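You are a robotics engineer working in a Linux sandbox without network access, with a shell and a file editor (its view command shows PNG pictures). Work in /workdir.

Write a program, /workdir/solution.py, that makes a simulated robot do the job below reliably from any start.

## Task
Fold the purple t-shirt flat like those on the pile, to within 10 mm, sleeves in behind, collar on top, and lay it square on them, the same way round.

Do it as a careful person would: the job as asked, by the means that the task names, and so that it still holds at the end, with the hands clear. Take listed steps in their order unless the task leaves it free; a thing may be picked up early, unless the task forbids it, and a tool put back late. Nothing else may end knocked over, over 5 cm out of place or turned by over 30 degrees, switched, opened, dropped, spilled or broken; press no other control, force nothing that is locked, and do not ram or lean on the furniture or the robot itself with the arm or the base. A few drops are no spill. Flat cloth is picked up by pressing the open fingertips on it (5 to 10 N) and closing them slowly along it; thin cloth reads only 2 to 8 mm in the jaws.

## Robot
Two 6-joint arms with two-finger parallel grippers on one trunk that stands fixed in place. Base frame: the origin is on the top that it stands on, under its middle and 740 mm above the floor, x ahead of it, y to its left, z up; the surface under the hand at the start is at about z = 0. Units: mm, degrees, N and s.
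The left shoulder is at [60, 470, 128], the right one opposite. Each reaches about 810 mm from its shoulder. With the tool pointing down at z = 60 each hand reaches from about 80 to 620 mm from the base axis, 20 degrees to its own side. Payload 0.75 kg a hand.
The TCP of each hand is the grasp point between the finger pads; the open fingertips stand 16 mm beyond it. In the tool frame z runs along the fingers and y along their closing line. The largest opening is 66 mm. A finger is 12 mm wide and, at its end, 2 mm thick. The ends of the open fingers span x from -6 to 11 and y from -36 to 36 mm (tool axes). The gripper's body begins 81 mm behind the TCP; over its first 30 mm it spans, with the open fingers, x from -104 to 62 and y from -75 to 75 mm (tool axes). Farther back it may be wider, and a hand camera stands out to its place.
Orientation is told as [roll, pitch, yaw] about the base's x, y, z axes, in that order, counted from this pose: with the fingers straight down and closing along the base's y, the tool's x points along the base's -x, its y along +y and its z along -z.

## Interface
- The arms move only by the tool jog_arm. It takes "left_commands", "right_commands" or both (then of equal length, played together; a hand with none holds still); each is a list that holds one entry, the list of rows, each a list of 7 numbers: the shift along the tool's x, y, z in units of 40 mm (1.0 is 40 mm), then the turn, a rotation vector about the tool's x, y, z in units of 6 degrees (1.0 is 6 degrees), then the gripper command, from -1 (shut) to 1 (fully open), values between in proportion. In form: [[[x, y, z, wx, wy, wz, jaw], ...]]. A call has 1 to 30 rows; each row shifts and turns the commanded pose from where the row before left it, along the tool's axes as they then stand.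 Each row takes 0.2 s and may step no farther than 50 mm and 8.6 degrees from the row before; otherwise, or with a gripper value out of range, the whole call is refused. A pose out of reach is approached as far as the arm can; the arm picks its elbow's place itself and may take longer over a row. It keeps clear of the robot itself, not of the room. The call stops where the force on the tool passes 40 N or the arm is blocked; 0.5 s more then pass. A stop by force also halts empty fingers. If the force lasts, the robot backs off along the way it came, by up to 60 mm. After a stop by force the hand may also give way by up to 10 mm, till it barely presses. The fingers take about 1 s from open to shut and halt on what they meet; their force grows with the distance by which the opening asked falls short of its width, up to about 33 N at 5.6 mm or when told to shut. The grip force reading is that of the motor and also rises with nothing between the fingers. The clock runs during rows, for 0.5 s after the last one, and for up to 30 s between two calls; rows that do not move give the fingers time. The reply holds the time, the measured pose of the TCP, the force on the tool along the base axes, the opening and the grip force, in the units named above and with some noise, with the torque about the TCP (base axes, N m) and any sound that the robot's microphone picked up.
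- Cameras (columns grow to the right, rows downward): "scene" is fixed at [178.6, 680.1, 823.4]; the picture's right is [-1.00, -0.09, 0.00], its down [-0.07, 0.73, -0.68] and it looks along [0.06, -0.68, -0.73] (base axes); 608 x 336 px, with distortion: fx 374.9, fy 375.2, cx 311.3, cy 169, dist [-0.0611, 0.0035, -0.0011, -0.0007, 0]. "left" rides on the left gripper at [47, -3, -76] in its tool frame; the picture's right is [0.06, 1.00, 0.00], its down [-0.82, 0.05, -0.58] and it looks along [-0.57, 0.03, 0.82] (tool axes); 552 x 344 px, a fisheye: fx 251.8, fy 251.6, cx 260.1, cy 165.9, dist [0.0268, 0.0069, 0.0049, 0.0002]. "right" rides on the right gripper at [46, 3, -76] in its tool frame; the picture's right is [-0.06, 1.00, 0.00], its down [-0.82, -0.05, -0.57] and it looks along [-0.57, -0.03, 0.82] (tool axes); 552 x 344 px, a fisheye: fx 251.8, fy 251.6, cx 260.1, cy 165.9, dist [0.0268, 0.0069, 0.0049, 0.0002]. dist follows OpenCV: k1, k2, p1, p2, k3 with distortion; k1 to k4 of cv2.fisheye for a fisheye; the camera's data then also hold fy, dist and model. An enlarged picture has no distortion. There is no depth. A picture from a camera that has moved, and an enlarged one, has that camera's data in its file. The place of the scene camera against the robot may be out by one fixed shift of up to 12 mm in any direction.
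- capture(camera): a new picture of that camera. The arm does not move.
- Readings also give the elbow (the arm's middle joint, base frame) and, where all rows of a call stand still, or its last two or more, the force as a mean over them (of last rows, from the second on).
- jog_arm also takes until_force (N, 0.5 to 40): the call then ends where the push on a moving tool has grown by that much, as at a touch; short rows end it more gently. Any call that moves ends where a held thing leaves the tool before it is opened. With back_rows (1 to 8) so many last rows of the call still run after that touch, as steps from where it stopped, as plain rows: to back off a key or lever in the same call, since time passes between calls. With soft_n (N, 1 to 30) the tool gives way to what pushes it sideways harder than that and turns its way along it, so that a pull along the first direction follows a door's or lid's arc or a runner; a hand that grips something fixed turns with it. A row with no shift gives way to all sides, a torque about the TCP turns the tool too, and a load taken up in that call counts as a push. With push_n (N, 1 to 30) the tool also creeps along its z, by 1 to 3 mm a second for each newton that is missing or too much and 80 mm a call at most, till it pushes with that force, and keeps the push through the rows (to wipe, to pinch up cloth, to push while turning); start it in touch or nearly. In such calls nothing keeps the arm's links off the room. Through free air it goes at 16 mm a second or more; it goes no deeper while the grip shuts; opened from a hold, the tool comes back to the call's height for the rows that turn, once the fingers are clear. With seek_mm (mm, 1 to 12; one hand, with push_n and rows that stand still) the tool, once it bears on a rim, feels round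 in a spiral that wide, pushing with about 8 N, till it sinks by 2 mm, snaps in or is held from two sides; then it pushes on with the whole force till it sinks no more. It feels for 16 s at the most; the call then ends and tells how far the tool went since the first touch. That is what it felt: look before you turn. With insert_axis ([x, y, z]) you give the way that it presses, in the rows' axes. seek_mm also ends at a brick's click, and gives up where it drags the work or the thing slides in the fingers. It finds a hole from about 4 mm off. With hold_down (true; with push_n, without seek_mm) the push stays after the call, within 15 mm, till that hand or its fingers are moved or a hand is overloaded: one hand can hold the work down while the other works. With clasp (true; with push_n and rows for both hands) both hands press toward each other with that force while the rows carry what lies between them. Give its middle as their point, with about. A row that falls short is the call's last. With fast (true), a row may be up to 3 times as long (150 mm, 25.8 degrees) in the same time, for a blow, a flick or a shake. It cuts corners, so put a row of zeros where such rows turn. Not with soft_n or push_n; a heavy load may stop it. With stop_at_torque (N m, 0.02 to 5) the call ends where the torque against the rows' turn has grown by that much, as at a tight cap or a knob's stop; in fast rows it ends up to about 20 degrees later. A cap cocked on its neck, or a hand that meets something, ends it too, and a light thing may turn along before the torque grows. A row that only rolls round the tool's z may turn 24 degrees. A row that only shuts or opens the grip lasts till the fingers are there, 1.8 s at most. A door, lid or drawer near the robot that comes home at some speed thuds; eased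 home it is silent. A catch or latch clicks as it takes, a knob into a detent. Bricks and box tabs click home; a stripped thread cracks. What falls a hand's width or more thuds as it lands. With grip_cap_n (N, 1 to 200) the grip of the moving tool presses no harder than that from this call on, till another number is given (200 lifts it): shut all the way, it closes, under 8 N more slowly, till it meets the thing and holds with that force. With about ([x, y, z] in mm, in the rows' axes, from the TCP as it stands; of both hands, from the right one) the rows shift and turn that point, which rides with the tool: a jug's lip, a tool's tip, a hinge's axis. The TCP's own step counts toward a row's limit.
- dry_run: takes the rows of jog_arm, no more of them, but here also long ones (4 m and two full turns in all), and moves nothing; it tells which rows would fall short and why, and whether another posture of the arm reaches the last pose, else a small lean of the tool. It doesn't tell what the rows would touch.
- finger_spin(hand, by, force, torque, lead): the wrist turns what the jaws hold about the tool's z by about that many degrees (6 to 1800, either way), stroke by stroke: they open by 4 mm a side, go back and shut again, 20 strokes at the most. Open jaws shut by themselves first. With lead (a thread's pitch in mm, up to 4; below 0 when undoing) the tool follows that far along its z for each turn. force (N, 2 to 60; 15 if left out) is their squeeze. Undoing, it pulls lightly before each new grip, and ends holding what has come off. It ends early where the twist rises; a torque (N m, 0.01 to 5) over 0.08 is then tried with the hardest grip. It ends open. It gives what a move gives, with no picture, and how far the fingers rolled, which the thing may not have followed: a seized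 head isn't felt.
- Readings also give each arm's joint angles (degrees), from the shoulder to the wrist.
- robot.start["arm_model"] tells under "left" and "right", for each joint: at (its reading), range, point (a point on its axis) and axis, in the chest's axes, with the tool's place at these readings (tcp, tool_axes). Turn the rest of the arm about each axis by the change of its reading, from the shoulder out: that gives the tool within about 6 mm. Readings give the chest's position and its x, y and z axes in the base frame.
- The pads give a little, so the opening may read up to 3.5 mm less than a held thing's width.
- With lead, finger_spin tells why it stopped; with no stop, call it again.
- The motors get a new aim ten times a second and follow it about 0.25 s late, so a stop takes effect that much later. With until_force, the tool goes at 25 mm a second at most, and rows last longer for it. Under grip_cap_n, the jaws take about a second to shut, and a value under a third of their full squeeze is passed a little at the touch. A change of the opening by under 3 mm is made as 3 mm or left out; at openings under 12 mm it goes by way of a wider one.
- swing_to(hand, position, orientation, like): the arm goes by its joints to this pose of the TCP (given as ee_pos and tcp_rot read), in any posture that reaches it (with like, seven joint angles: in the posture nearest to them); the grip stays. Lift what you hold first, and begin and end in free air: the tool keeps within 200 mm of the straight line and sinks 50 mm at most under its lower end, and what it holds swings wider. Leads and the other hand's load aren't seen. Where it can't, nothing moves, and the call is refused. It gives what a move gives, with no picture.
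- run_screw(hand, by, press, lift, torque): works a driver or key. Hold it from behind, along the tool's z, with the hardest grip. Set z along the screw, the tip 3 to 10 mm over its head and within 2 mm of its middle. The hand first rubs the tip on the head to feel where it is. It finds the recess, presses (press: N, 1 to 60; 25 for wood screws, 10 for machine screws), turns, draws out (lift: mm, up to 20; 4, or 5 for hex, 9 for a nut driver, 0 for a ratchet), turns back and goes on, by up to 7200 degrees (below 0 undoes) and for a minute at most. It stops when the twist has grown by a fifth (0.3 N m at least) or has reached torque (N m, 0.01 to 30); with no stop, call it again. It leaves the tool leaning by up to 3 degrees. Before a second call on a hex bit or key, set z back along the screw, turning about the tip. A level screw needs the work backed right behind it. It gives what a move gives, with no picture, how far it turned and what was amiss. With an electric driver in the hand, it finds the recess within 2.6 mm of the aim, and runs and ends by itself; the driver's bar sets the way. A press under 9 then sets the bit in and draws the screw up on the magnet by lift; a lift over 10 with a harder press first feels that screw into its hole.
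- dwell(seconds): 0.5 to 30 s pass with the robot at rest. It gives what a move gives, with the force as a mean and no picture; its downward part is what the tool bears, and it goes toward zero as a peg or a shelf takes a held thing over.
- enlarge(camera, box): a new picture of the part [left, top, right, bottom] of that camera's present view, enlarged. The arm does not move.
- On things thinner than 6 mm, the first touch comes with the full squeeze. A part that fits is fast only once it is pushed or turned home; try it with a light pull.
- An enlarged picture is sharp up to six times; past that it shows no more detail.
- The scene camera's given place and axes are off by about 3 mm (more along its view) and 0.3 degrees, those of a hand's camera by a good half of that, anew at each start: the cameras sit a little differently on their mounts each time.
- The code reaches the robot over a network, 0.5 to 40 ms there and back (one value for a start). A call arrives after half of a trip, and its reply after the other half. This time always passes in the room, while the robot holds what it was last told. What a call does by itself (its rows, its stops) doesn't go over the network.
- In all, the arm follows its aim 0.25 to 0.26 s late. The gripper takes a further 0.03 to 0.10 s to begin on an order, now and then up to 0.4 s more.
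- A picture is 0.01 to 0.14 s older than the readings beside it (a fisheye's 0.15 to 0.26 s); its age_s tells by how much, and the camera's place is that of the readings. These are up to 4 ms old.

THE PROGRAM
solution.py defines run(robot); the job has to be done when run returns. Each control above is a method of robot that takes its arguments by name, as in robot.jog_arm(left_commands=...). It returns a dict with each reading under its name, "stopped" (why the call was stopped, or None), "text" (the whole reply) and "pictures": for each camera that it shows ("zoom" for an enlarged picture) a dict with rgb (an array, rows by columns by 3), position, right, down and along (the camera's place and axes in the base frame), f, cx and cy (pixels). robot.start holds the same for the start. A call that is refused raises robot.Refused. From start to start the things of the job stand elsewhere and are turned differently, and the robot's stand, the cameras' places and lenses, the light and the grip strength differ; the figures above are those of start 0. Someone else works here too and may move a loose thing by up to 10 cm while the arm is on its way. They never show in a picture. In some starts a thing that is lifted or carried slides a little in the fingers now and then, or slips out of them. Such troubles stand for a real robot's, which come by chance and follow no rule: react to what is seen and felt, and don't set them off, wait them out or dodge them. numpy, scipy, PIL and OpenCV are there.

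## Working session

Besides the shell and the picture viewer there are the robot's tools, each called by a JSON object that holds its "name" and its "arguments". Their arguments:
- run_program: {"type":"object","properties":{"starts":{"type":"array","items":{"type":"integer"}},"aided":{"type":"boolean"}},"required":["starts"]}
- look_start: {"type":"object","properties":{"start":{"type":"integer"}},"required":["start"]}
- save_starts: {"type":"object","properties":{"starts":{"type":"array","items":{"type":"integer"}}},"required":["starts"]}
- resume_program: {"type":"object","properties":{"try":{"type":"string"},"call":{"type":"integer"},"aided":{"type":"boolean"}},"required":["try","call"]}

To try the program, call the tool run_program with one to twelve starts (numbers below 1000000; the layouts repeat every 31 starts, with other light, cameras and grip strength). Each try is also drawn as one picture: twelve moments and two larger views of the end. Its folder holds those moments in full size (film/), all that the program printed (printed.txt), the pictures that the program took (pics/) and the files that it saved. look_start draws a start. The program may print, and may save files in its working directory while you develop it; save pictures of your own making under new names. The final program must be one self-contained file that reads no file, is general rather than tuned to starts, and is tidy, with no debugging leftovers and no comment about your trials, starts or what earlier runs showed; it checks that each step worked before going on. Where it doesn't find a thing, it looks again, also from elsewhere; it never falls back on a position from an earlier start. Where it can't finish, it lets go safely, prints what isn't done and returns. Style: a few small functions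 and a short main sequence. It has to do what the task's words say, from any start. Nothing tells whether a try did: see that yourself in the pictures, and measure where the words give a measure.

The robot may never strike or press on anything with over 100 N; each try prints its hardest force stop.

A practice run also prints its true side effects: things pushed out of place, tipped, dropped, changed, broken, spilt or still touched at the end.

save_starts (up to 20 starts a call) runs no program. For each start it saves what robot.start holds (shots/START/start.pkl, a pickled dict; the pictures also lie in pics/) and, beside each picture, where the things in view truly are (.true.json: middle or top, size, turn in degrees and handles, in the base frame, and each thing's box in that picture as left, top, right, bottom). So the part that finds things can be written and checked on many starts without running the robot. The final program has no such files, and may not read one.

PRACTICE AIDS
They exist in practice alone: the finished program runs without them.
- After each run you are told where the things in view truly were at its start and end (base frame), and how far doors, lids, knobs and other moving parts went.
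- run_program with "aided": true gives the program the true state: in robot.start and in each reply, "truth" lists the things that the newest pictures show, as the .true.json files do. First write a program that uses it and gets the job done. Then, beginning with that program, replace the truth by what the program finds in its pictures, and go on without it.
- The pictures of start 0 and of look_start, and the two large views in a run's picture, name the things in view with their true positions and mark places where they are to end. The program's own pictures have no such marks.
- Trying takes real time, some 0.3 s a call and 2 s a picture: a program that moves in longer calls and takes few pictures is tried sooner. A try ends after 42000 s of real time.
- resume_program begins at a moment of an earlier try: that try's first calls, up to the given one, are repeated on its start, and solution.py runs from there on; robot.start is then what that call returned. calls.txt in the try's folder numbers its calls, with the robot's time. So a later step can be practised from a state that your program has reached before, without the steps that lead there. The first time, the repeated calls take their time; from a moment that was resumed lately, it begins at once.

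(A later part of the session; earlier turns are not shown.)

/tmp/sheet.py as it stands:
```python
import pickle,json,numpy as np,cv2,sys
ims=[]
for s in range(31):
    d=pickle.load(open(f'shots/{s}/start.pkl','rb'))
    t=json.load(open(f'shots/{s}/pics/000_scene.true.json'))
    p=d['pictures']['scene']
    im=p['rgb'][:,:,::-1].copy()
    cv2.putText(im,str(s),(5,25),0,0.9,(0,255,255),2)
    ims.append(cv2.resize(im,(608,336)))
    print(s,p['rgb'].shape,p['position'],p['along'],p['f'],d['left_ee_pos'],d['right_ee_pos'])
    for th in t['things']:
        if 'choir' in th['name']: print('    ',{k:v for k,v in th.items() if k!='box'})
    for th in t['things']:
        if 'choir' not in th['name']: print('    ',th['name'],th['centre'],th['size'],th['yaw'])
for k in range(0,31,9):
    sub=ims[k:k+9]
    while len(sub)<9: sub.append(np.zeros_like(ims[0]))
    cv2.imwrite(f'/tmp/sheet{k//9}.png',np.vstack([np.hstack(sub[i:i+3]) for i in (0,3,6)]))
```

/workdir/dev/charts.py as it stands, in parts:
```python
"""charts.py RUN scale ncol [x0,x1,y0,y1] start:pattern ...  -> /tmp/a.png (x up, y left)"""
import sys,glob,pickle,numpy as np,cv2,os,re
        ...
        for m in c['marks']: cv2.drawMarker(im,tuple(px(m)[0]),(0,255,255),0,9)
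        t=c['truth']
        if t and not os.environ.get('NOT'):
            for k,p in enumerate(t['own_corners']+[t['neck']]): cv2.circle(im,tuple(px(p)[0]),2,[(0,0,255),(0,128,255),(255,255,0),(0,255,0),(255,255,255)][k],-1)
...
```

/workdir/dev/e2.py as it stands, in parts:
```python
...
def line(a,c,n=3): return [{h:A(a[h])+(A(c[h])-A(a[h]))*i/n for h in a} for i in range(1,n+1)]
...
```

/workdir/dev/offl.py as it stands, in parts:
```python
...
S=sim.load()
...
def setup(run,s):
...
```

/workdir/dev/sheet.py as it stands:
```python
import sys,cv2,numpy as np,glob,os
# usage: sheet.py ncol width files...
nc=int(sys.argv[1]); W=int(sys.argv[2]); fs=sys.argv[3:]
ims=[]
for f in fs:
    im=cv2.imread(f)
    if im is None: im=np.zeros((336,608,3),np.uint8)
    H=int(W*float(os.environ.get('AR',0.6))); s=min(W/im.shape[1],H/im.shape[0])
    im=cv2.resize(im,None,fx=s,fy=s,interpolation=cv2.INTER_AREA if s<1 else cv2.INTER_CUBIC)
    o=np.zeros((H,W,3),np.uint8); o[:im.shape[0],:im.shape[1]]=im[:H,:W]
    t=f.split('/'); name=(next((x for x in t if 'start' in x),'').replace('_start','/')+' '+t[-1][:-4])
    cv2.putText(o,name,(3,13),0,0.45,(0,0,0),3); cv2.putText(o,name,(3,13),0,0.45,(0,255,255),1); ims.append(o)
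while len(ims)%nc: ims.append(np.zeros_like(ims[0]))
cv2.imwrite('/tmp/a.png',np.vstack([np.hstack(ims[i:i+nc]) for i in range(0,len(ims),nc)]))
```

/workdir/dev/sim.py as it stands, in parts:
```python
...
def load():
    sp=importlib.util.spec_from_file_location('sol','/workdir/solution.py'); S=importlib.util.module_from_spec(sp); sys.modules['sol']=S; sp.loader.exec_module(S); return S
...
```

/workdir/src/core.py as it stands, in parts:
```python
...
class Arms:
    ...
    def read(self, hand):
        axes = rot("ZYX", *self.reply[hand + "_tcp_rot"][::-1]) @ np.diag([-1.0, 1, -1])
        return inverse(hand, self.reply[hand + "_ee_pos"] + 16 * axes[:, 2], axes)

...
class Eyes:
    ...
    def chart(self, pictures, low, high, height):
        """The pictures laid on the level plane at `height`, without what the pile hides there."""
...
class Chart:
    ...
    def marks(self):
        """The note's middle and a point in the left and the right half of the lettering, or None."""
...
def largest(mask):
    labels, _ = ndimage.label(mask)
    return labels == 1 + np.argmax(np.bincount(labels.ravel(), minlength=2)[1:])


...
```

View /tmp/a.png

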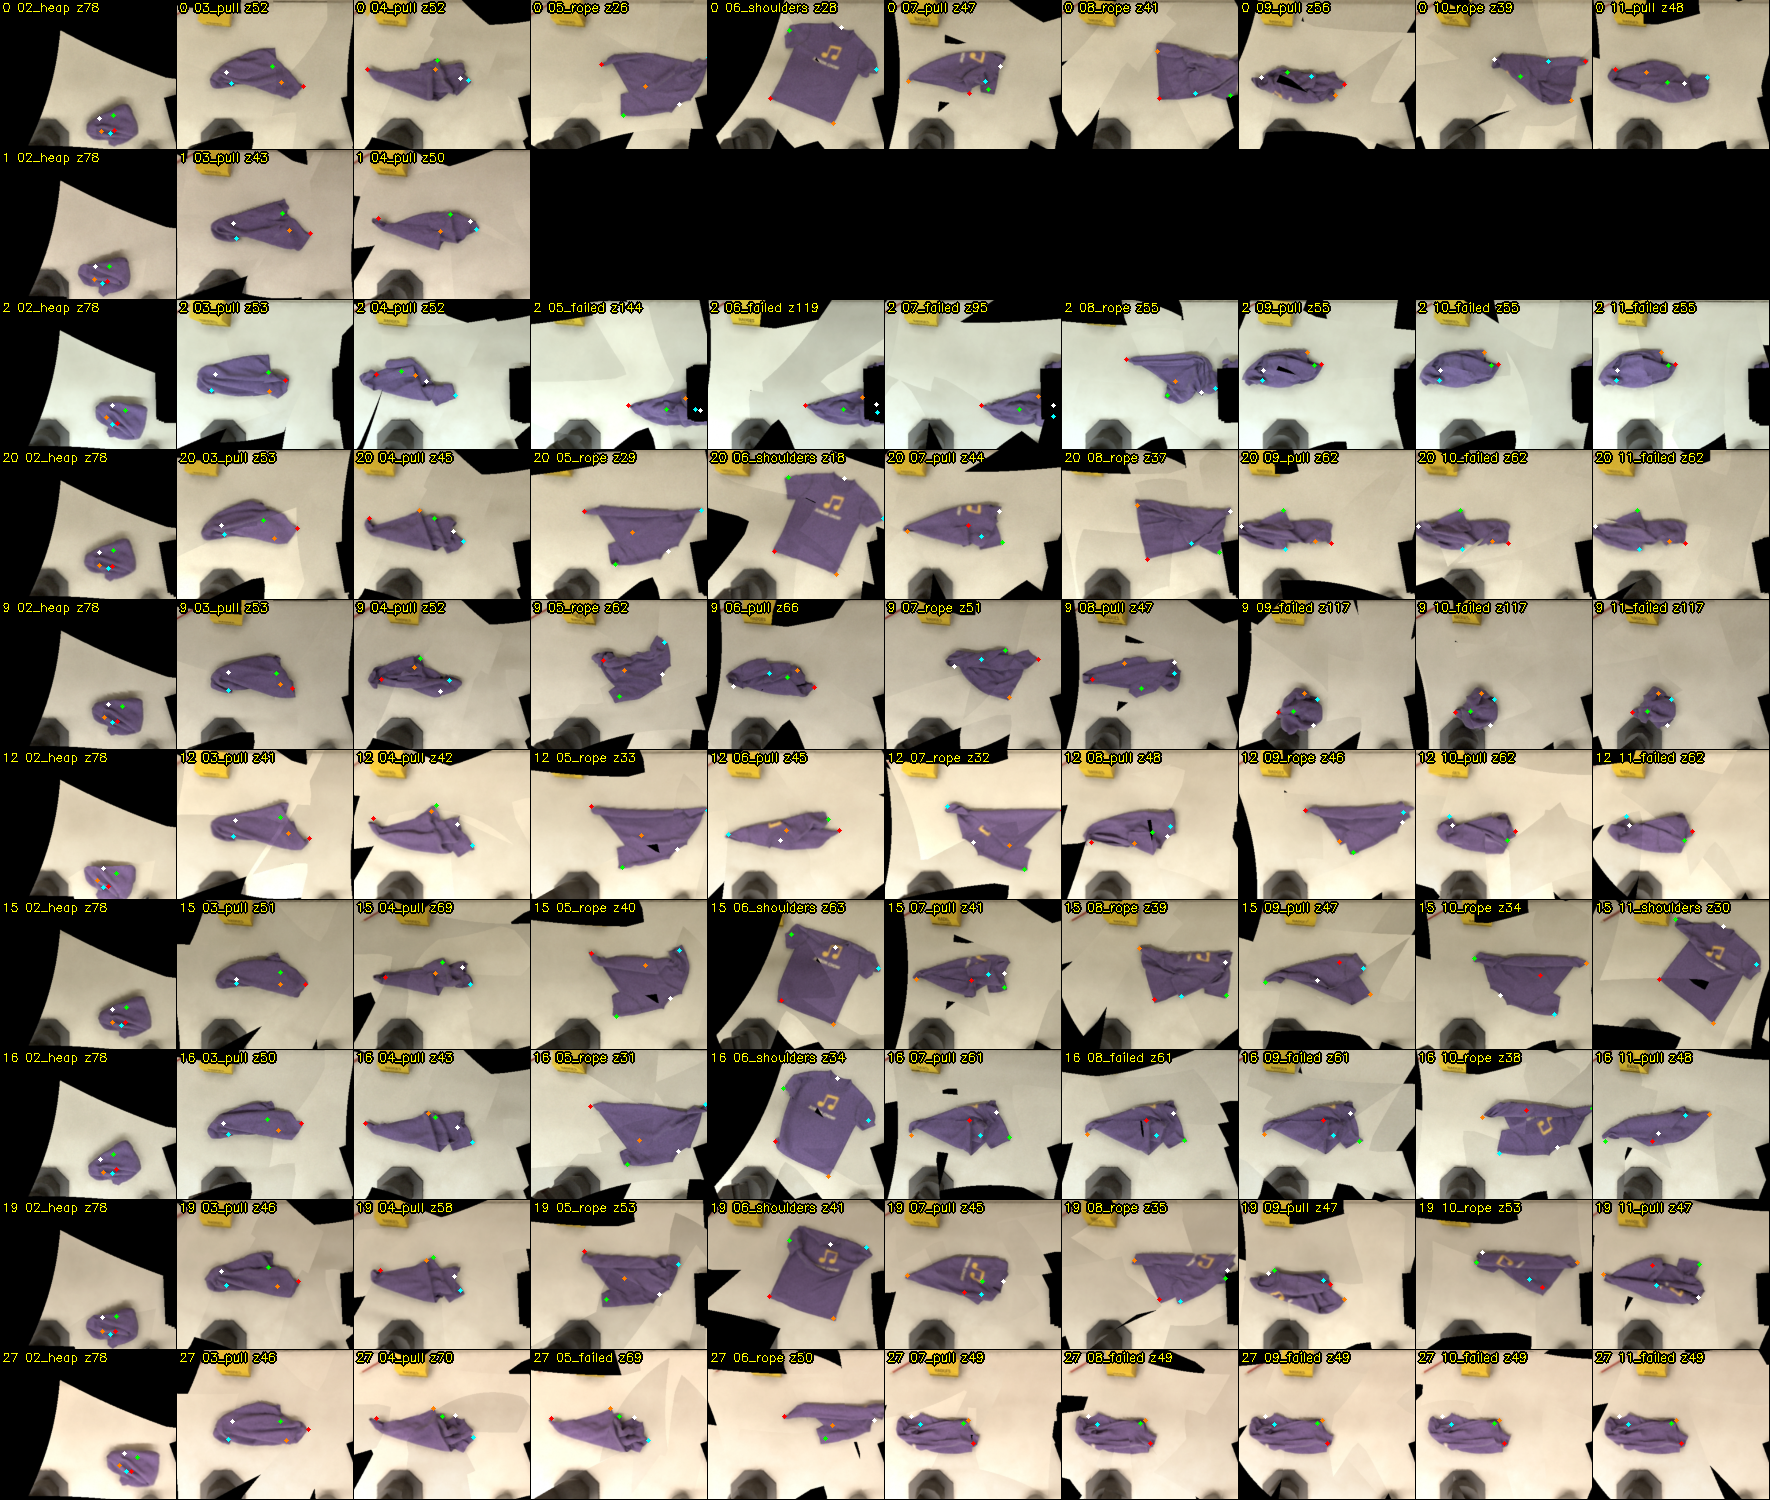

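```bash
cd /workdir/dev; python - <<'E'
s=open('charts.py').read()
s=s.replace("        t=c['truth']\n","""        if not os.environ.get('NOG'):
            log=open(d+'/log.txt').read().split('== chart '+os.path.basename(f)[1:-4])[1].split('== chart')[0]
            for g in re.findall(r"'(left|right)': \\(array\\(\\[\\s*(-?\\d+)\\.,\\s*(-?\\d+)\\.\\]\\), (-?\\d+)",log):
                p=np.array(g[1:3],float); e=np.array([np.cos(np.radians(float(g[3]))),np.sin(np.radians(float(g[3])))])
                col=(0,255,255) if g[0]=='left' else (255,0,255); cv2.line(im,tuple(px(p)[0]),tuple(px(p+35*e)[0]),col,1); cv2.circle(im,tuple(px(p)[0]),3,col,1)
        t=c['truth']
""")
open('charts.py','w').write(s)
E
ROW=1 NOL=1 GAM=0.7 python charts.py 009 0.5 6 160,520,0,620 0:'0[2-4]' 20:'0[2-4]' 8:'0[2-4]' 16:'0[2-4]' 2:'0[2-4]' 9:'0[2-4]' 27:'0[2-4]' 1:'0[2-4]' 15:'0[2-4]' 19:'0[2-4]'; NOL=1 GAM=0.7 python charts.py 009 0.5 6 100,480,60,620 0:'0[2-4]' 20:'0[2-4]' 8:'0[2-4]' 16:'0[2-4]' 2:'0[2-4]' 9:'0[2-4]' 27:'0[2-4]' 1:'0[2-4]' 15:'0[2-4]' 19:'0[2-4]'; for s in 2 9 27 1; do echo "--- $s"; grep -E "^==|TROUBLE|thick|carry<|follow<" ../runs/009_start$s/log.txt | sed -n 2,16p | cut -c1-210; done
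```

```text
--- 2
== chart 02_heap after call 57 {'top_z': 78.0, 'own_corners': [[140.0, 146.0, 2.0], [169.0, 197.0, 2.0], [138.0, 169.0, 23.0], [201.0, 112.0, 1.0]], 'lies_open': 0.21, 'neck': [222.0, 172.0, 3.0]}
#58 touch<carry<pull<unfold t=97.3 dt=5.0 real=9 | l p=[205, 210, 54] F=[1, 0, 2] gap=60.1
#59 touch<carry<pull<unfold t=98.4 dt=1.1 real=24 | l p=[204, 207, 21] F=[-1, 1, 8] gap=59.8
#60 carry<pull<unfold t=101.0 dt=2.6 real=77 | l p=[205, 200, 19] F=[-1, 0, 18] gap=9.5
#62 carry<pull<unfold t=107.5 dt=6.5 real=186 | l p=[352, 504, 76] F=[1, -1, 2] gap=8.8
#63 carry<pull<unfold t=108.2 dt=0.7 real=8 | l p=[351, 538, 45] F=[1, -1, 2] gap=8.8
== chart 03_pull after call 69 {'top_z': 53.0, 'own_corners': [[336.0, 191.0, 2.0], [286.0, 262.0, 2.0], [292.0, 526.0, 1.0], [372.0, 267.0, 1.0]], 'lies_open': 0.4, 'neck': [363.0, 507.0, 2.0]}
#70 touch<carry<pull<unfold t=121.8 dt=6.6 real=5 | l p=[335, 195, 54] F=[1, 0, 2] gap=60.1
#71 touch<carry<pull<unfold t=122.9 dt=1.1 real=8 | l p=[331, 196, 19] F=[0, 0, 2] gap=60.1
#72 carry<pull<unfold t=125.6 dt=2.7 real=29 | l p=[330, 191, 17] F=[-1, 1, 14] gap=5.1
#74 carry<pull<unfold t=132.2 dt=6.6 real=57 | l p=[356, 335, 304] F=[4, -2, 2] gap=4.8
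#75 carry<pull<unfold t=134.3 dt=2.1 real=19 | l p=[351, 599, 44] F=[0, 0, 1] gap=4.8
== chart 04_pull after call 83 {'top_z': 52.0, 'own_corners': [[364.0, 578.0, 20.0], [359.0, 403.0, 24.0], [267.0, 220.0, 7.0], [376.0, 466.0, 1.0]], 'lies_open': 0.34, 'neck': [331.0, 355.0, 2.0]}
#84 touch<carry<spread<spread_rope t=151.5 dt=8.0 real=4 | l p=[377, 674, 173] F=[2, 0, 2] gap=60.1 | r p=[300, 141, 168] F=[-2, -9, -2] gap=60.1
#85 touch<carry<spread<spread_rope t=153.2 dt=1.7 real=2 | l p=[352, 637, 54] F=[1, 0, 1] gap=60.1 | r p=[262, 233, 35] F=[-2, -12, 1] gap=60.1
--- 9
== chart 02_heap after call 53 {'top_z': 78.0, 'own_corners': [[151.0, 149.0, 2.0], [169.0, 205.0, 2.0], [145.0, 171.0, 23.0], [218.0, 127.0, 1.0]], 'lies_open': 0.21, 'neck': [226.0, 190.0, 3.0]}
#54 touch<carry<pull<unfold t=88.3 dt=5.2 real=16 | l p=[202, 228, 52] F=[-1, -1, 0] gap=59.9
#55 touch<carry<pull<unfold t=89.4 dt=1.1 real=25 | l p=[201, 227, 22] F=[0, 0, 12] gap=59.9
#56 carry<pull<unfold t=91.9 dt=2.5 real=84 | l p=[205, 225, 21] F=[1, 4, 22] gap=9.2
#58 carry<pull<unfold t=98.4 dt=6.5 real=172 | l p=[348, 419, 107] F=[2, 0, 1] gap=7.8
#59 carry<pull<unfold t=99.3 dt=0.9 real=21 | l p=[346, 488, 41] F=[1, 0, 1] gap=7.8
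== chart 03_pull after call 67 {'top_z': 53.0, 'own_corners': [[302.0, 156.0, 6.0], [319.0, 212.0, 7.0], [289.0, 450.0, 1.0], [368.0, 228.0, 2.0]], 'lies_open': 0.36, 'neck': [373.0, 448.0, 1.0]}
#68 touch<carry<pull<unfold t=117.1 dt=7.6 real=6 | l p=[283, 168, 54] F=[0, -1, 2] gap=61.0
#69 touch<carry<pull<unfold t=118.9 dt=1.8 real=14 | l p=[281, 170, 19] F=[2, -2, 5] gap=61.0
#70 carry<pull<unfold t=125.0 dt=6.1 real=72 | l p=[285, 166, 18] F=[-1, 2, 16] gap=7.6
#72 carry<pull<unfold t=131.5 dt=6.5 real=58 | l p=[350, 280, 309] F=[4, -3, 3] gap=6.5
#73 carry<pull<unfold t=133.8 dt=2.3 real=21 | l p=[346, 544, 40] F=[0, 0, 2] gap=6.5
== chart 04_pull after call 81 {'top_z': 52.0, 'own_corners': [[339.0, 559.0, 35.0], [395.0, 406.0, 29.0], [336.0, 250.0, 1.0], [435.0, 382.0, 1.0]], 'lies_open': 0.31, 'neck': [286.0, 291.0, 1.0]}
#82 touch<carry<spread<spread_rope t=151.4 dt=7.8 real=12 | l p=[339, 592, 51] F=[0, 1, 2] gap=59.9 | r p=[313, 202, 32] F=[-3, -9, 2] gap=59.9
#83 touch<carry<spread<spread_rope t=152.5 dt=1.1 real=18 | l p=[339, 592, 18] F=[-1, -2, 7] gap=59.9 | r p=[316, 206, 16] F=[1, 0, 2] gap=59.9
--- 27
== chart 02_heap after call 53 {'top_z': 78.0, 'own_corners': [[151.0, 86.0, 2.0], [177.0, 139.0, 2.0], [148.0, 109.0, 23.0], [214.0, 56.0, 1.0]], 'lies_open': 0.21, 'neck': [232.0, 117.0, 3.0]}
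#54 touch<carry<pull<unfold t=91.7 dt=5.0 real=13 | l p=[201, 152, 54] F=[0, 0, 2] gap=60.1
#55 touch<carry<pull<unfold t=92.8 dt=1.1 real=25 | l p=[201, 151, 25] F=[0, 3, 15] gap=59.9
#56 carry<pull<unfold t=95.8 dt=3.0 real=100 | l p=[203, 148, 23] F=[0, 2, 21] gap=9.1
#58 carry<pull<unfold t=102.4 dt=6.6 real=163 | l p=[354, 426, 75] F=[1, 0, 2] gap=8.5
#59 carry<pull<unfold t=103.1 dt=0.7 real=16 | l p=[354, 462, 45] F=[0, 0, 2] gap=8.5
== chart 03_pull after call 65 {'top_z': 46.0, 'own_corners': [[342.0, 85.0, 3.0], [291.0, 186.0, 12.0], [296.0, 449.0, 1.0], [378.0, 210.0, 1.0]], 'lies_open': 0.41, 'neck': [376.0, 432.0, 2.0]}
#66 touch<carry<pull<unfold t=117.5 dt=7.2 real=4 | l p=[338, 106, 54] F=[0, 0, 2] gap=60.1
#67 touch<carry<pull<unfold t=118.6 dt=1.1 real=4 | l p=[337, 108, 21] F=[1, -1, 3] gap=59.9
#68 carry<pull<unfold t=124.6 dt=6.0 real=48 | l p=[340, 105, 20] F=[-2, 2, 14] gap=5.5
#70 carry<pull<unfold t=131.1 dt=6.5 real=48 | l p=[347, 220, 338] F=[4, -3, 3] gap=4.8
#71 carry<pull<unfold t=133.4 dt=2.3 real=20 | l p=[354, 521, 44] F=[1, 0, 2] gap=4.8
== chart 04_pull after call 79 {'top_z': 70.0, 'own_corners': [[391.0, 578.0, 34.0], [436.0, 320.0, 2.0], [305.0, 139.0, 2.0], [401.0, 281.0, 1.0]], 'lies_open': 0.36, 'neck': [403.0, 221.0, 13.0]}
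#80 touch<carry<spread<spread_rope t=150.6 dt=7.6 real=4 | l p=[391, 638, 162] F=[0, 0, 2] gap=60.1 | r p=[302, 81, 138] F=[-4, -6, -1] gap=60.1
#81 touch<carry<spread<spread_rope t=151.9 dt=1.3 real=3 | l p=[380, 581, 55] F=[0, 1, 1] gap=60.1 | r p=[318, 136, 26] F=[-4, -8, 1] gap=60.1
--- 1
== chart 02_heap after call 55 {'top_z': 78.0, 'own_corners': [[106.0, 194.0, 2.0], [114.0, 253.0, 2.0], [96.0, 215.0, 23.0], [175.0, 185.0, 1.0]], 'lies_open': 0.21, 'neck': [173.0, 249.0, 3.0]}
#56 touch<carry<pull<unfold t=94.5 dt=4.1 real=8 | l p=[152, 288, 54] F=[0, 0, 2] gap=60.1
#57 touch<carry<pull<unfold t=95.6 dt=1.1 real=26 | l p=[152, 285, 20] F=[0, 1, 13] gap=59.8
#58 carry<pull<unfold t=101.6 dt=6.0 real=179 | l p=[154, 276, 20] F=[-5, -1, 26] gap=7.8
#60 carry<pull<unfold t=108.2 dt=6.6 real=125 | l p=[351, 314, 163] F=[4, -2, 1] gap=6.5
#61 carry<pull<unfold t=109.5 dt=1.3 real=13 | l p=[354, 456, 46] F=[-1, 0, 1] gap=6.5
== chart 03_pull after call 67 {'top_z': 43.0, 'own_corners': [[322.0, 74.0, 11.0], [338.0, 172.0, 1.0], [302.0, 411.0, 1.0], [415.0, 201.0, 1.0]], 'lies_open': 0.4, 'neck': [369.0, 425.0, 2.0]}
#68 touch<carry<pull<unfold t=123.8 dt=6.6 real=3 | l p=[314, 97, 53] F=[0, -1, 2] gap=60.1
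#69 touch<carry<pull<unfold t=125.1 dt=1.3 real=5 | l p=[312, 98, 18] F=[1, -1, 6] gap=60.1
#70 carry<pull<unfold t=131.1 dt=6.0 real=52 | l p=[313, 91, 18] F=[-2, 2, 16] gap=4.7
#72 carry<pull<unfold t=137.7 dt=6.6 real=48 | l p=[357, 245, 305] F=[4, -3, 2] gap=4.2
#73 carry<pull<unfold t=139.8 dt=2.1 real=19 | l p=[355, 518, 43] F=[0, 0, 2] gap=4.2
== chart 04_pull after call 79 {'top_z': 50.0, 'own_corners': [[389.0, 572.0, 40.0], [333.0, 288.0, 25.0], [342.0, 124.0, 3.0], [409.0, 245.0, 37.0]], 'lies_open': 0.33, 'neck': [379.0, 155.0, 36.0]}
#80 touch<carry<spread<spread_rope t=154.5 dt=7.4 real=5 | l p=[389, 612, 173] F=[1, 0, 2] gap=59.8 | r p=[378, 30, 169] F=[-4, -6, 0] gap=60.1
#81 touch<carry<spread<spread_rope t=156.3 dt=1.8 real=1 | l p=[379, 574, 54] F=[0, 0, 1] gap=59.8 | r p=[353, 128, 47] F=[-5, -9, 0] gap=60.1
```

View /tmp/a.png

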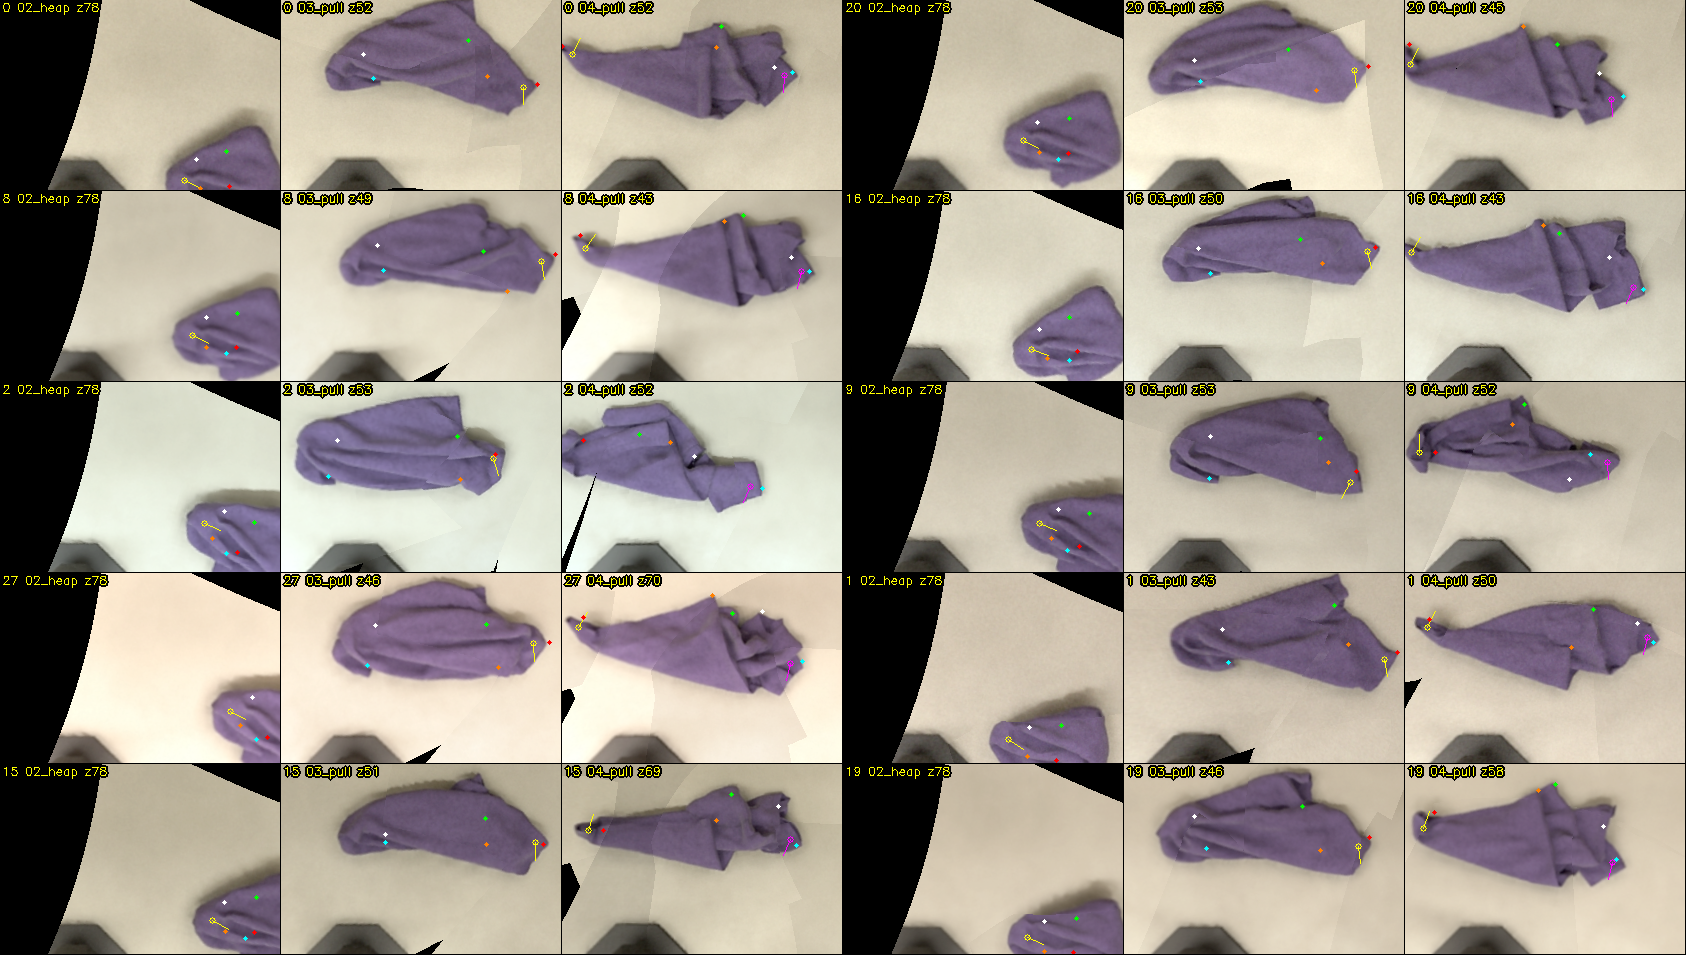

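```bash
cd /workdir/dev; cat t2.py; cat offl.py; tail -8 ../runs/009_start7/log.txt | cut -c1-200; P=../runs/009_start7/pics; ls $P | grep png | tr '\n' ' '; python sheet.py 6 280 $(ls $P/*.png | tail -22)
```

```text
from offl import *
import re
for s in (0,1,3,7,8,9,12,15,16,19,27,28):
    arms,eyes,pics=setup('008',s)
    k=next(i for i in range(2,len(pics)) if all(p.hand=='left' for p in pics[i:i+10]))
    note=eyes.chart(pics[:k],(-300,-600),(700,600),50).note()
    eyes.take=lambda hand,views:[p for p in pics[k:k+20] if p.hand==hand]
    try: m=eyes.calibrate(np.append(note,50))
    except Exception as e: print(s,e); continue
    t=max([t for f in glob.glob(f'/workdir/shots/{s}/pics/000_*.true.json') for t in json.load(open(f))['things'] if 'folded' in t['name']],key=lambda t:t['centre'][2])
    print('   ',s,k,S.Frame(np.array(t['centre'][:2]),t['yaw']+90).local(m[:2]),m[2].round(1))
"""offline access to a try's pictures"""
import sys,glob,json,pickle,os,numpy as np,cv2
sys.path.insert(0,'/workdir/dev'); import sim
S=sim.load()
class R:
    class Refused(Exception): pass
def setup(run,s):
    d=f'/workdir/runs/{run}_start{s}'; r=R(); r.start=pickle.load(open(f'/workdir/shots/{s%31}/start.pkl','rb'))
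    for h in S.HANDS:
        c=json.load(open(f'{d}/pics/000_{h}.json')); r.start['pictures'][h].update({k:c[k] for k in ('f','fy','cx','cy','dist')})
    arms=S.Arms(r); eyes=S.Eyes(arms); pics=[]
    for f in sorted(glob.glob(d+'/pics/*.png')):
        h=f[:-4].split('_')[-1]
        if h not in S.HANDS or '000_' in f: continue
        c=json.load(open(f[:-4]+'.json')); M=np.array([c['right'],c['down'],c['along']]).T@eyes.mount[h][1].T
        u,_,vt=np.linalg.svd(M); M=u@vt
        p=S.Picture(h,S.inverse(h,np.array(c['position'])-M@eyes.mount[h][0],M),cv2.imread(f)[:,:,::-1].copy()); p.file=os.path.basename(f); pics.append(p)
    return arms,eyes,pics
    ~~~~~~~~~~~^^
  File "solution.py", line 657, in find_pile
    self.measure_pile(self.eyes.calibrate(np.append(note, 50)))
                      ~~~~~~~~~~~~~~~~~~~^^^^^^^^^^^^^^^^^^^^^
  File "solution.py", line 313, in calibrate
    raise Trouble("the print on the pile was not seen often enough")
<run_path>.Trouble: the print on the pile was not seen often enough
END Fri Jan  1 21:21:11 2027
000_left.png 000_right.png 000_scene.png 003_left.png 005_left.png 009_right.png 011_right.png 014_left.png 016_left.png 018_left.png 021_left.png 023_left.png 026_left.png 028_left.png 031_left.png 033_left.png 036_left.png 040_right.png 043_right.png 045_right.png 048_right.png 050_right.png 053_right.png 055_right.png 058_right.png 060_right.png 063_right.png 
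```

View /tmp/a.png

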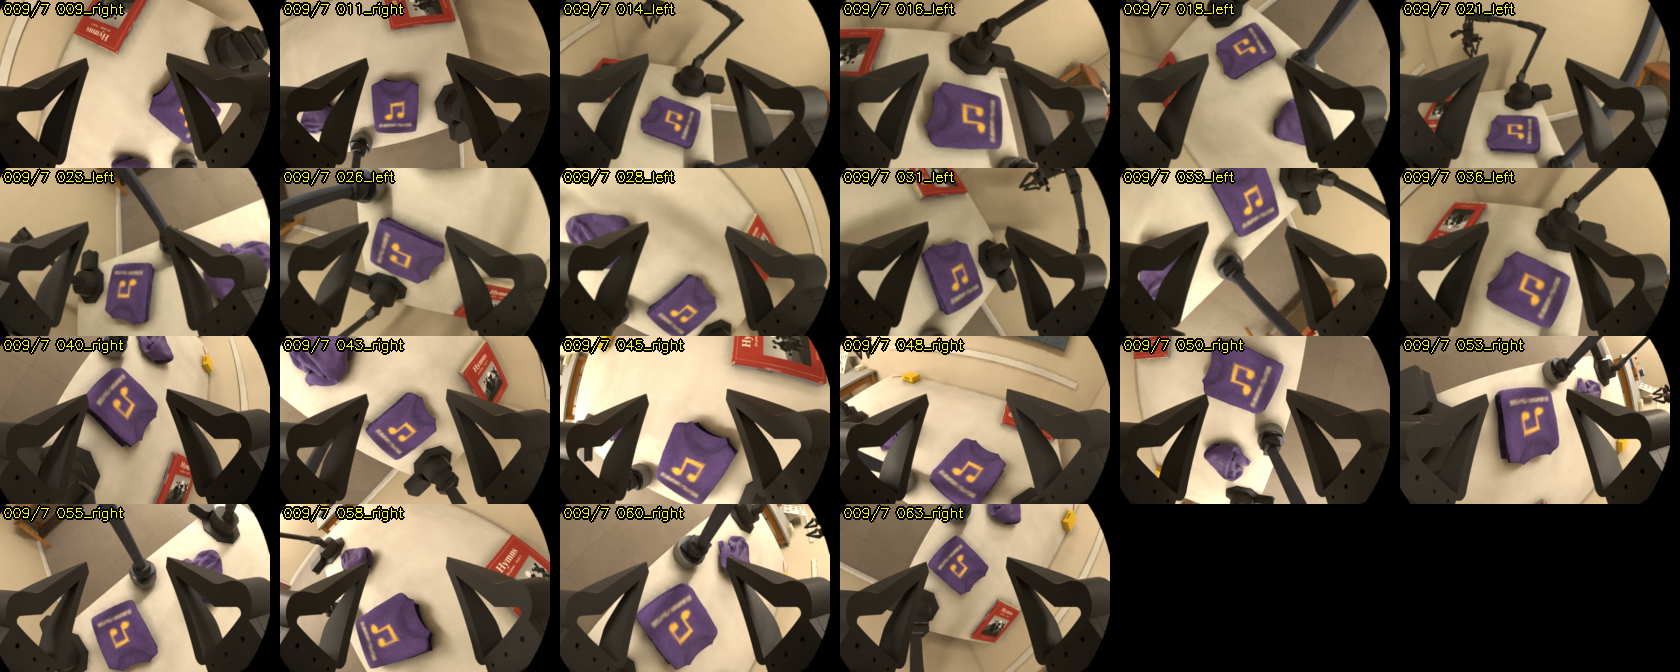

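```bash
cd /workdir/dev; cat > t3.py <<'E'
from offl import *
from scipy import ndimage
arms,eyes,pics=setup('009',7)
note=eyes.chart(pics[:4],(-300,-600),(700,600),50).note(); print(note)
ims=[]
for p in pics[4:]:
    c=eyes.chart([p],note-130,note+130,50); m=eyes.chart([p],note-200,note+200,50).marks()
    im=c.rgb[:,:,::-1].copy(); a=im.copy(); a[c.yellow]=(0,255,255); a[~c.cloth]//=3
    cv2.putText(im,'ok' if m is not None else 'X',(2,12),0,.5,(0,255,0)); ims.append(np.vstack([im,a]))
cv2.imwrite('/tmp/a.png',np.vstack([np.hstack(ims[:10]),np.hstack(ims[10:])]))
E
python t3.py
```

```text
[ 125.4 -187.5]
```

View /tmp/a.png

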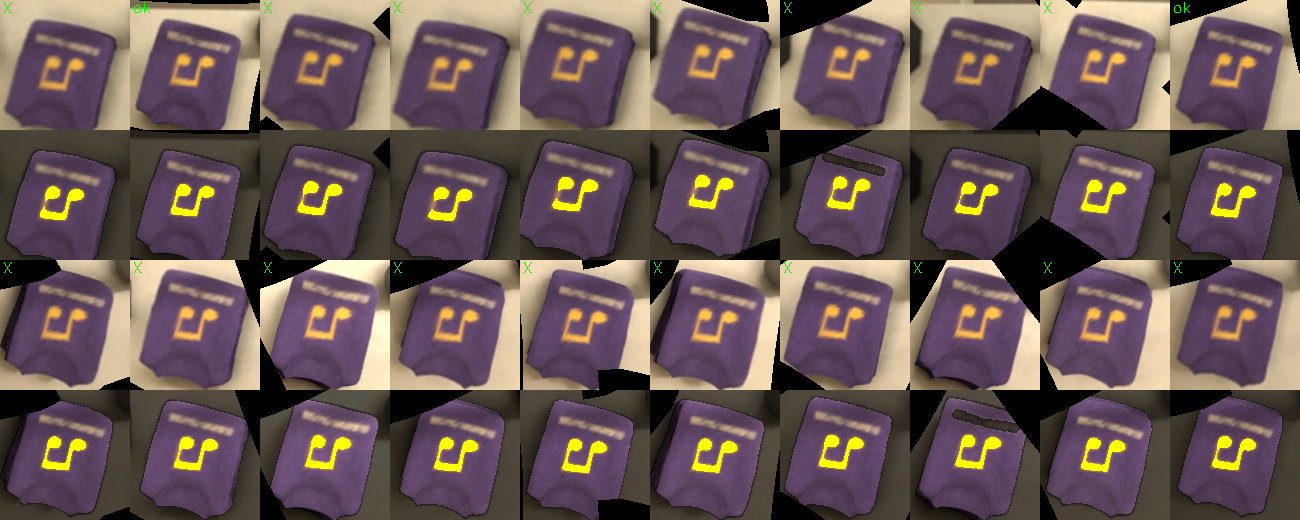

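```bash
cd /workdir/dev; cat > t3.py <<'E'
from offl import *
from scipy import ndimage
norm=S.norm; largest=S.largest
def marks(self):
        note = self.note()
        top = ndimage.binary_fill_holes(ndimage.binary_closing(self.purple, iterations=6))
        top = ndimage.binary_erosion(top, iterations=2) & (norm(self.xy - note) < 125)
        ink = top * np.maximum(0, self.green / np.median(self.green[top]) - 1.4)
        yellow = ndimage.binary_propagation(self.yellow & (ink > 0), mask=ink > 0.1)
        white = largest(ndimage.binary_dilation((ink > 0.3) & ~yellow, iterations=2))
        note, middle = (np.average(self.xy[part], 0, ink[part]) for part in (yellow, white))
        variance, axes = np.linalg.eigh(np.cov(self.xy[white].T, aweights=ink[white]))
        return yellow.sum(),white.sum(),np.sqrt(variance).round(1),norm(note-middle).round()
for s in (7,8):
  arms,eyes,pics=setup('009',s)
  k=next(i for i in range(2,len(pics)) if all(p.hand=='left' for p in pics[i:i+10]))
  note=eyes.chart(pics[:k],(-300,-600),(700,600),50).note(); print(note)
  for p in pics[k:k+20:2]:
    print(marks(eyes.chart([p],note-200,note+200,50)))
T=pickle.load(open('truth.pkl','rb'))
for n in range(31):
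    t=T[n]; t=t.values() if isinstance(t,dict) else t
    f=[x for x in t if 'folded' in x['name']]; top=max(f,key=lambda x:x['centre'][2]); h=[x for x in t if 'choir' in x['name']][0]
    print(n,len(f),np.round(top['centre']).astype(int).tolist(),round(top['yaw']+90),'heap',np.round(np.mean(h['corners'],0)[:2]).astype(int).tolist(), [(x['name'][:6],np.round(x['centre'][:2]).astype(int).tolist()) for x in t if 'centre' in x and x not in f and x is not h] if n in (0,5,22,29,11) else '')
E
python t3.py
```

```text
[ 125.4 -187.5]
(np.int64(773), np.int64(336), array([ 3.7, 16.9]), np.float64(67.0))
(np.int64(774), np.int64(332), array([ 3.7, 16.9]), np.float64(68.0))
(np.int64(798), np.int64(327), array([ 3.7, 17. ]), np.float64(68.0))
(np.int64(708), np.int64(308), array([ 3.6, 15.9]), np.float64(66.0))
(np.int64(706), np.int64(325), array([ 3.6, 16.9]), np.float64(67.0))
(np.int64(749), np.int64(371), array([ 3.6, 19.6]), np.float64(69.0))
(np.int64(755), np.int64(396), array([ 3.9, 19.3]), np.float64(71.0))
(np.int64(746), np.int64(370), array([ 3.7, 18.9]), np.float64(68.0))
(np.int64(747), np.int64(348), array([ 3.6, 18. ]), np.float64(69.0))
(np.int64(722), np.int64(350), array([ 3.5, 19. ]), np.float64(68.0))
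[ 163.7 -214. ]
(np.int64(838), np.int64(725), array([ 3.9, 39.8]), np.float64(58.0))
(np.int64(804), np.int64(709), array([ 3.8, 39.1]), np.float64(58.0))
(np.int64(786), np.int64(726), array([ 4. , 40.4]), np.float64(59.0))
(np.int64(757), np.int64(696), array([ 3.8, 39.3]), np.float64(57.0))
(np.int64(812), np.int64(737), array([ 4.4, 41.2]), np.float64(61.0))
(np.int64(750), np.int64(715), array([ 3.9, 38. ]), np.float64(57.0))
(np.int64(748), np.int64(711), array([ 3.9, 38.3]), np.float64(58.0))
(np.int64(740), np.int64(698), array([ 3.7, 38.5]), np.float64(58.0))
(np.int64(749), np.int64(728), array([ 3.9, 38.5]), np.float64(57.0))
(np.int64(755), np.int64(687), array([ 3.8, 37.9]), np.float64(56.0))
0 3 [180, -184, 52] 13 heap [131, 160] [('music ', [557, -403]), ('music ', [558, -403]), ('stock ', [630, 500]), ('pencil', [645, 680])]
1 3 [259, -279, 52] -4 heap [128, 188] 
2 3 [284, -121, 52] 1 heap [158, 132] 
3 3 [240, -258, 52] -32 heap [219, 115] 
4 3 [303, -111, 52] 1 heap [94, 157] 
5 2 [136, 196, 52] 192 heap [149, -68] []
6 3 [226, -258, 52] -15 heap [178, 151] 
7 3 [138, -198, 52] -15 heap [147, 161] 
8 3 [174, -224, 52] -18 heap [190, 144] 
9 3 [185, -191, 52] 16 heap [171, 139] 
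10 3 [231, -272, 52] -25 heap [186, 224] 
11 1 [15, -194, 52] -2 heap [64, 141] [('music ', [457, -453]), ('music ', [458, -453]), ('stock ', [530, 450]), ('pencil', [545, 630])]
12 3 [257, -259, 52] 23 heap [97, 176] 
13 3 [266, -226, 52] -24 heap [191, 56] 
14 3 [127, -220, 52] 25 heap [146, 111] 
15 3 [185, -245, 52] -5 heap [166, 107] 
16 3 [189, -184, 52] 19 heap [181, 155] 
17 1 [241, -74, 52] -15 heap [94, 184] 
18 3 [130, -231, 52] -33 heap [122, 150] 
19 3 [271, -158, 52] 2 heap [125, 154] 
20 3 [186, -159, 52] 8 heap [196, 166] 
21 1 [75, -206, 52] 4 heap [132, 86] 
22 1 [42, 235, 52] 189 heap [144, -127] []
23 3 [234, -123, 52] -4 heap [115, 118] 
24 3 [111, -255, 52] -3 heap [103, 146] 
25 3 [239, -263, 52] -30 heap [92, 156] 
26 3 [226, -190, 52] -19 heap [189, 143] 
27 3 [205, -221, 52] 18 heap [170, 74] 
28 3 [121, -220, 52] 9 heap [93, 144] 
29 3 [94, 261, 52] 204 heap [148, -27] []
30 3 [129, -209, 52] 14 heap [187, 223] 
```

```bash
cd /workdir/dev; python sheet.py 3 520 ../shots/5/pics/000_scene.png ../shots/22/pics/000_scene.png ../shots/29/pics/000_scene.png ../shots/5/pics/000_left.png ../shots/5/pics/000_right.png ../shots/11/pics/000_scene.png; for s in 5 22 29; do python - <<E
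import json,pickle
c=json.load(open('/workdir/shots/$s/pics/000_scene.json')); print(c['position'],c['along'])
r=pickle.load(open('/workdir/shots/$s/start.pkl','rb')); print(r['left_ee_pos'],r['right_ee_pos'],r['chest position'],r['chest axes'])
E
done
```

```text
[919.3, 136.9, 718.7] [-0.8491, -0.081, -0.522]
[396.3, 471.6, 279.8] [343.2, -359.9, 286.2] [-0.1, 0.1, 128.0] [[1.0, -0.0004, 0.0], [0.0004, 1.0, 0.0], [0.0, 0.0, 1.0]]
[248.1, 687.7, 870.8] [-0.0759, -0.631, -0.772]
[395.8, 469.0, 257.0] [319.2, -422.2, 263.8] [-0.1, 0.1, 128.0] [[1.0, 0.0, 0.0], [0.0, 1.0, 0.0], [0.0, 0.0, 1.0]]
[-169.4, 420.2, 644.9] [0.3596, -0.7294, -0.582]
[287.8, 12.3, 230.6] [395.1, -468.5, 223.6] [-0.1, 0.0, 128.0] [[1.0, 0.0, 0.0], [0.0, 1.0, 0.0], [0.0, 0.0, 1.0]]
```

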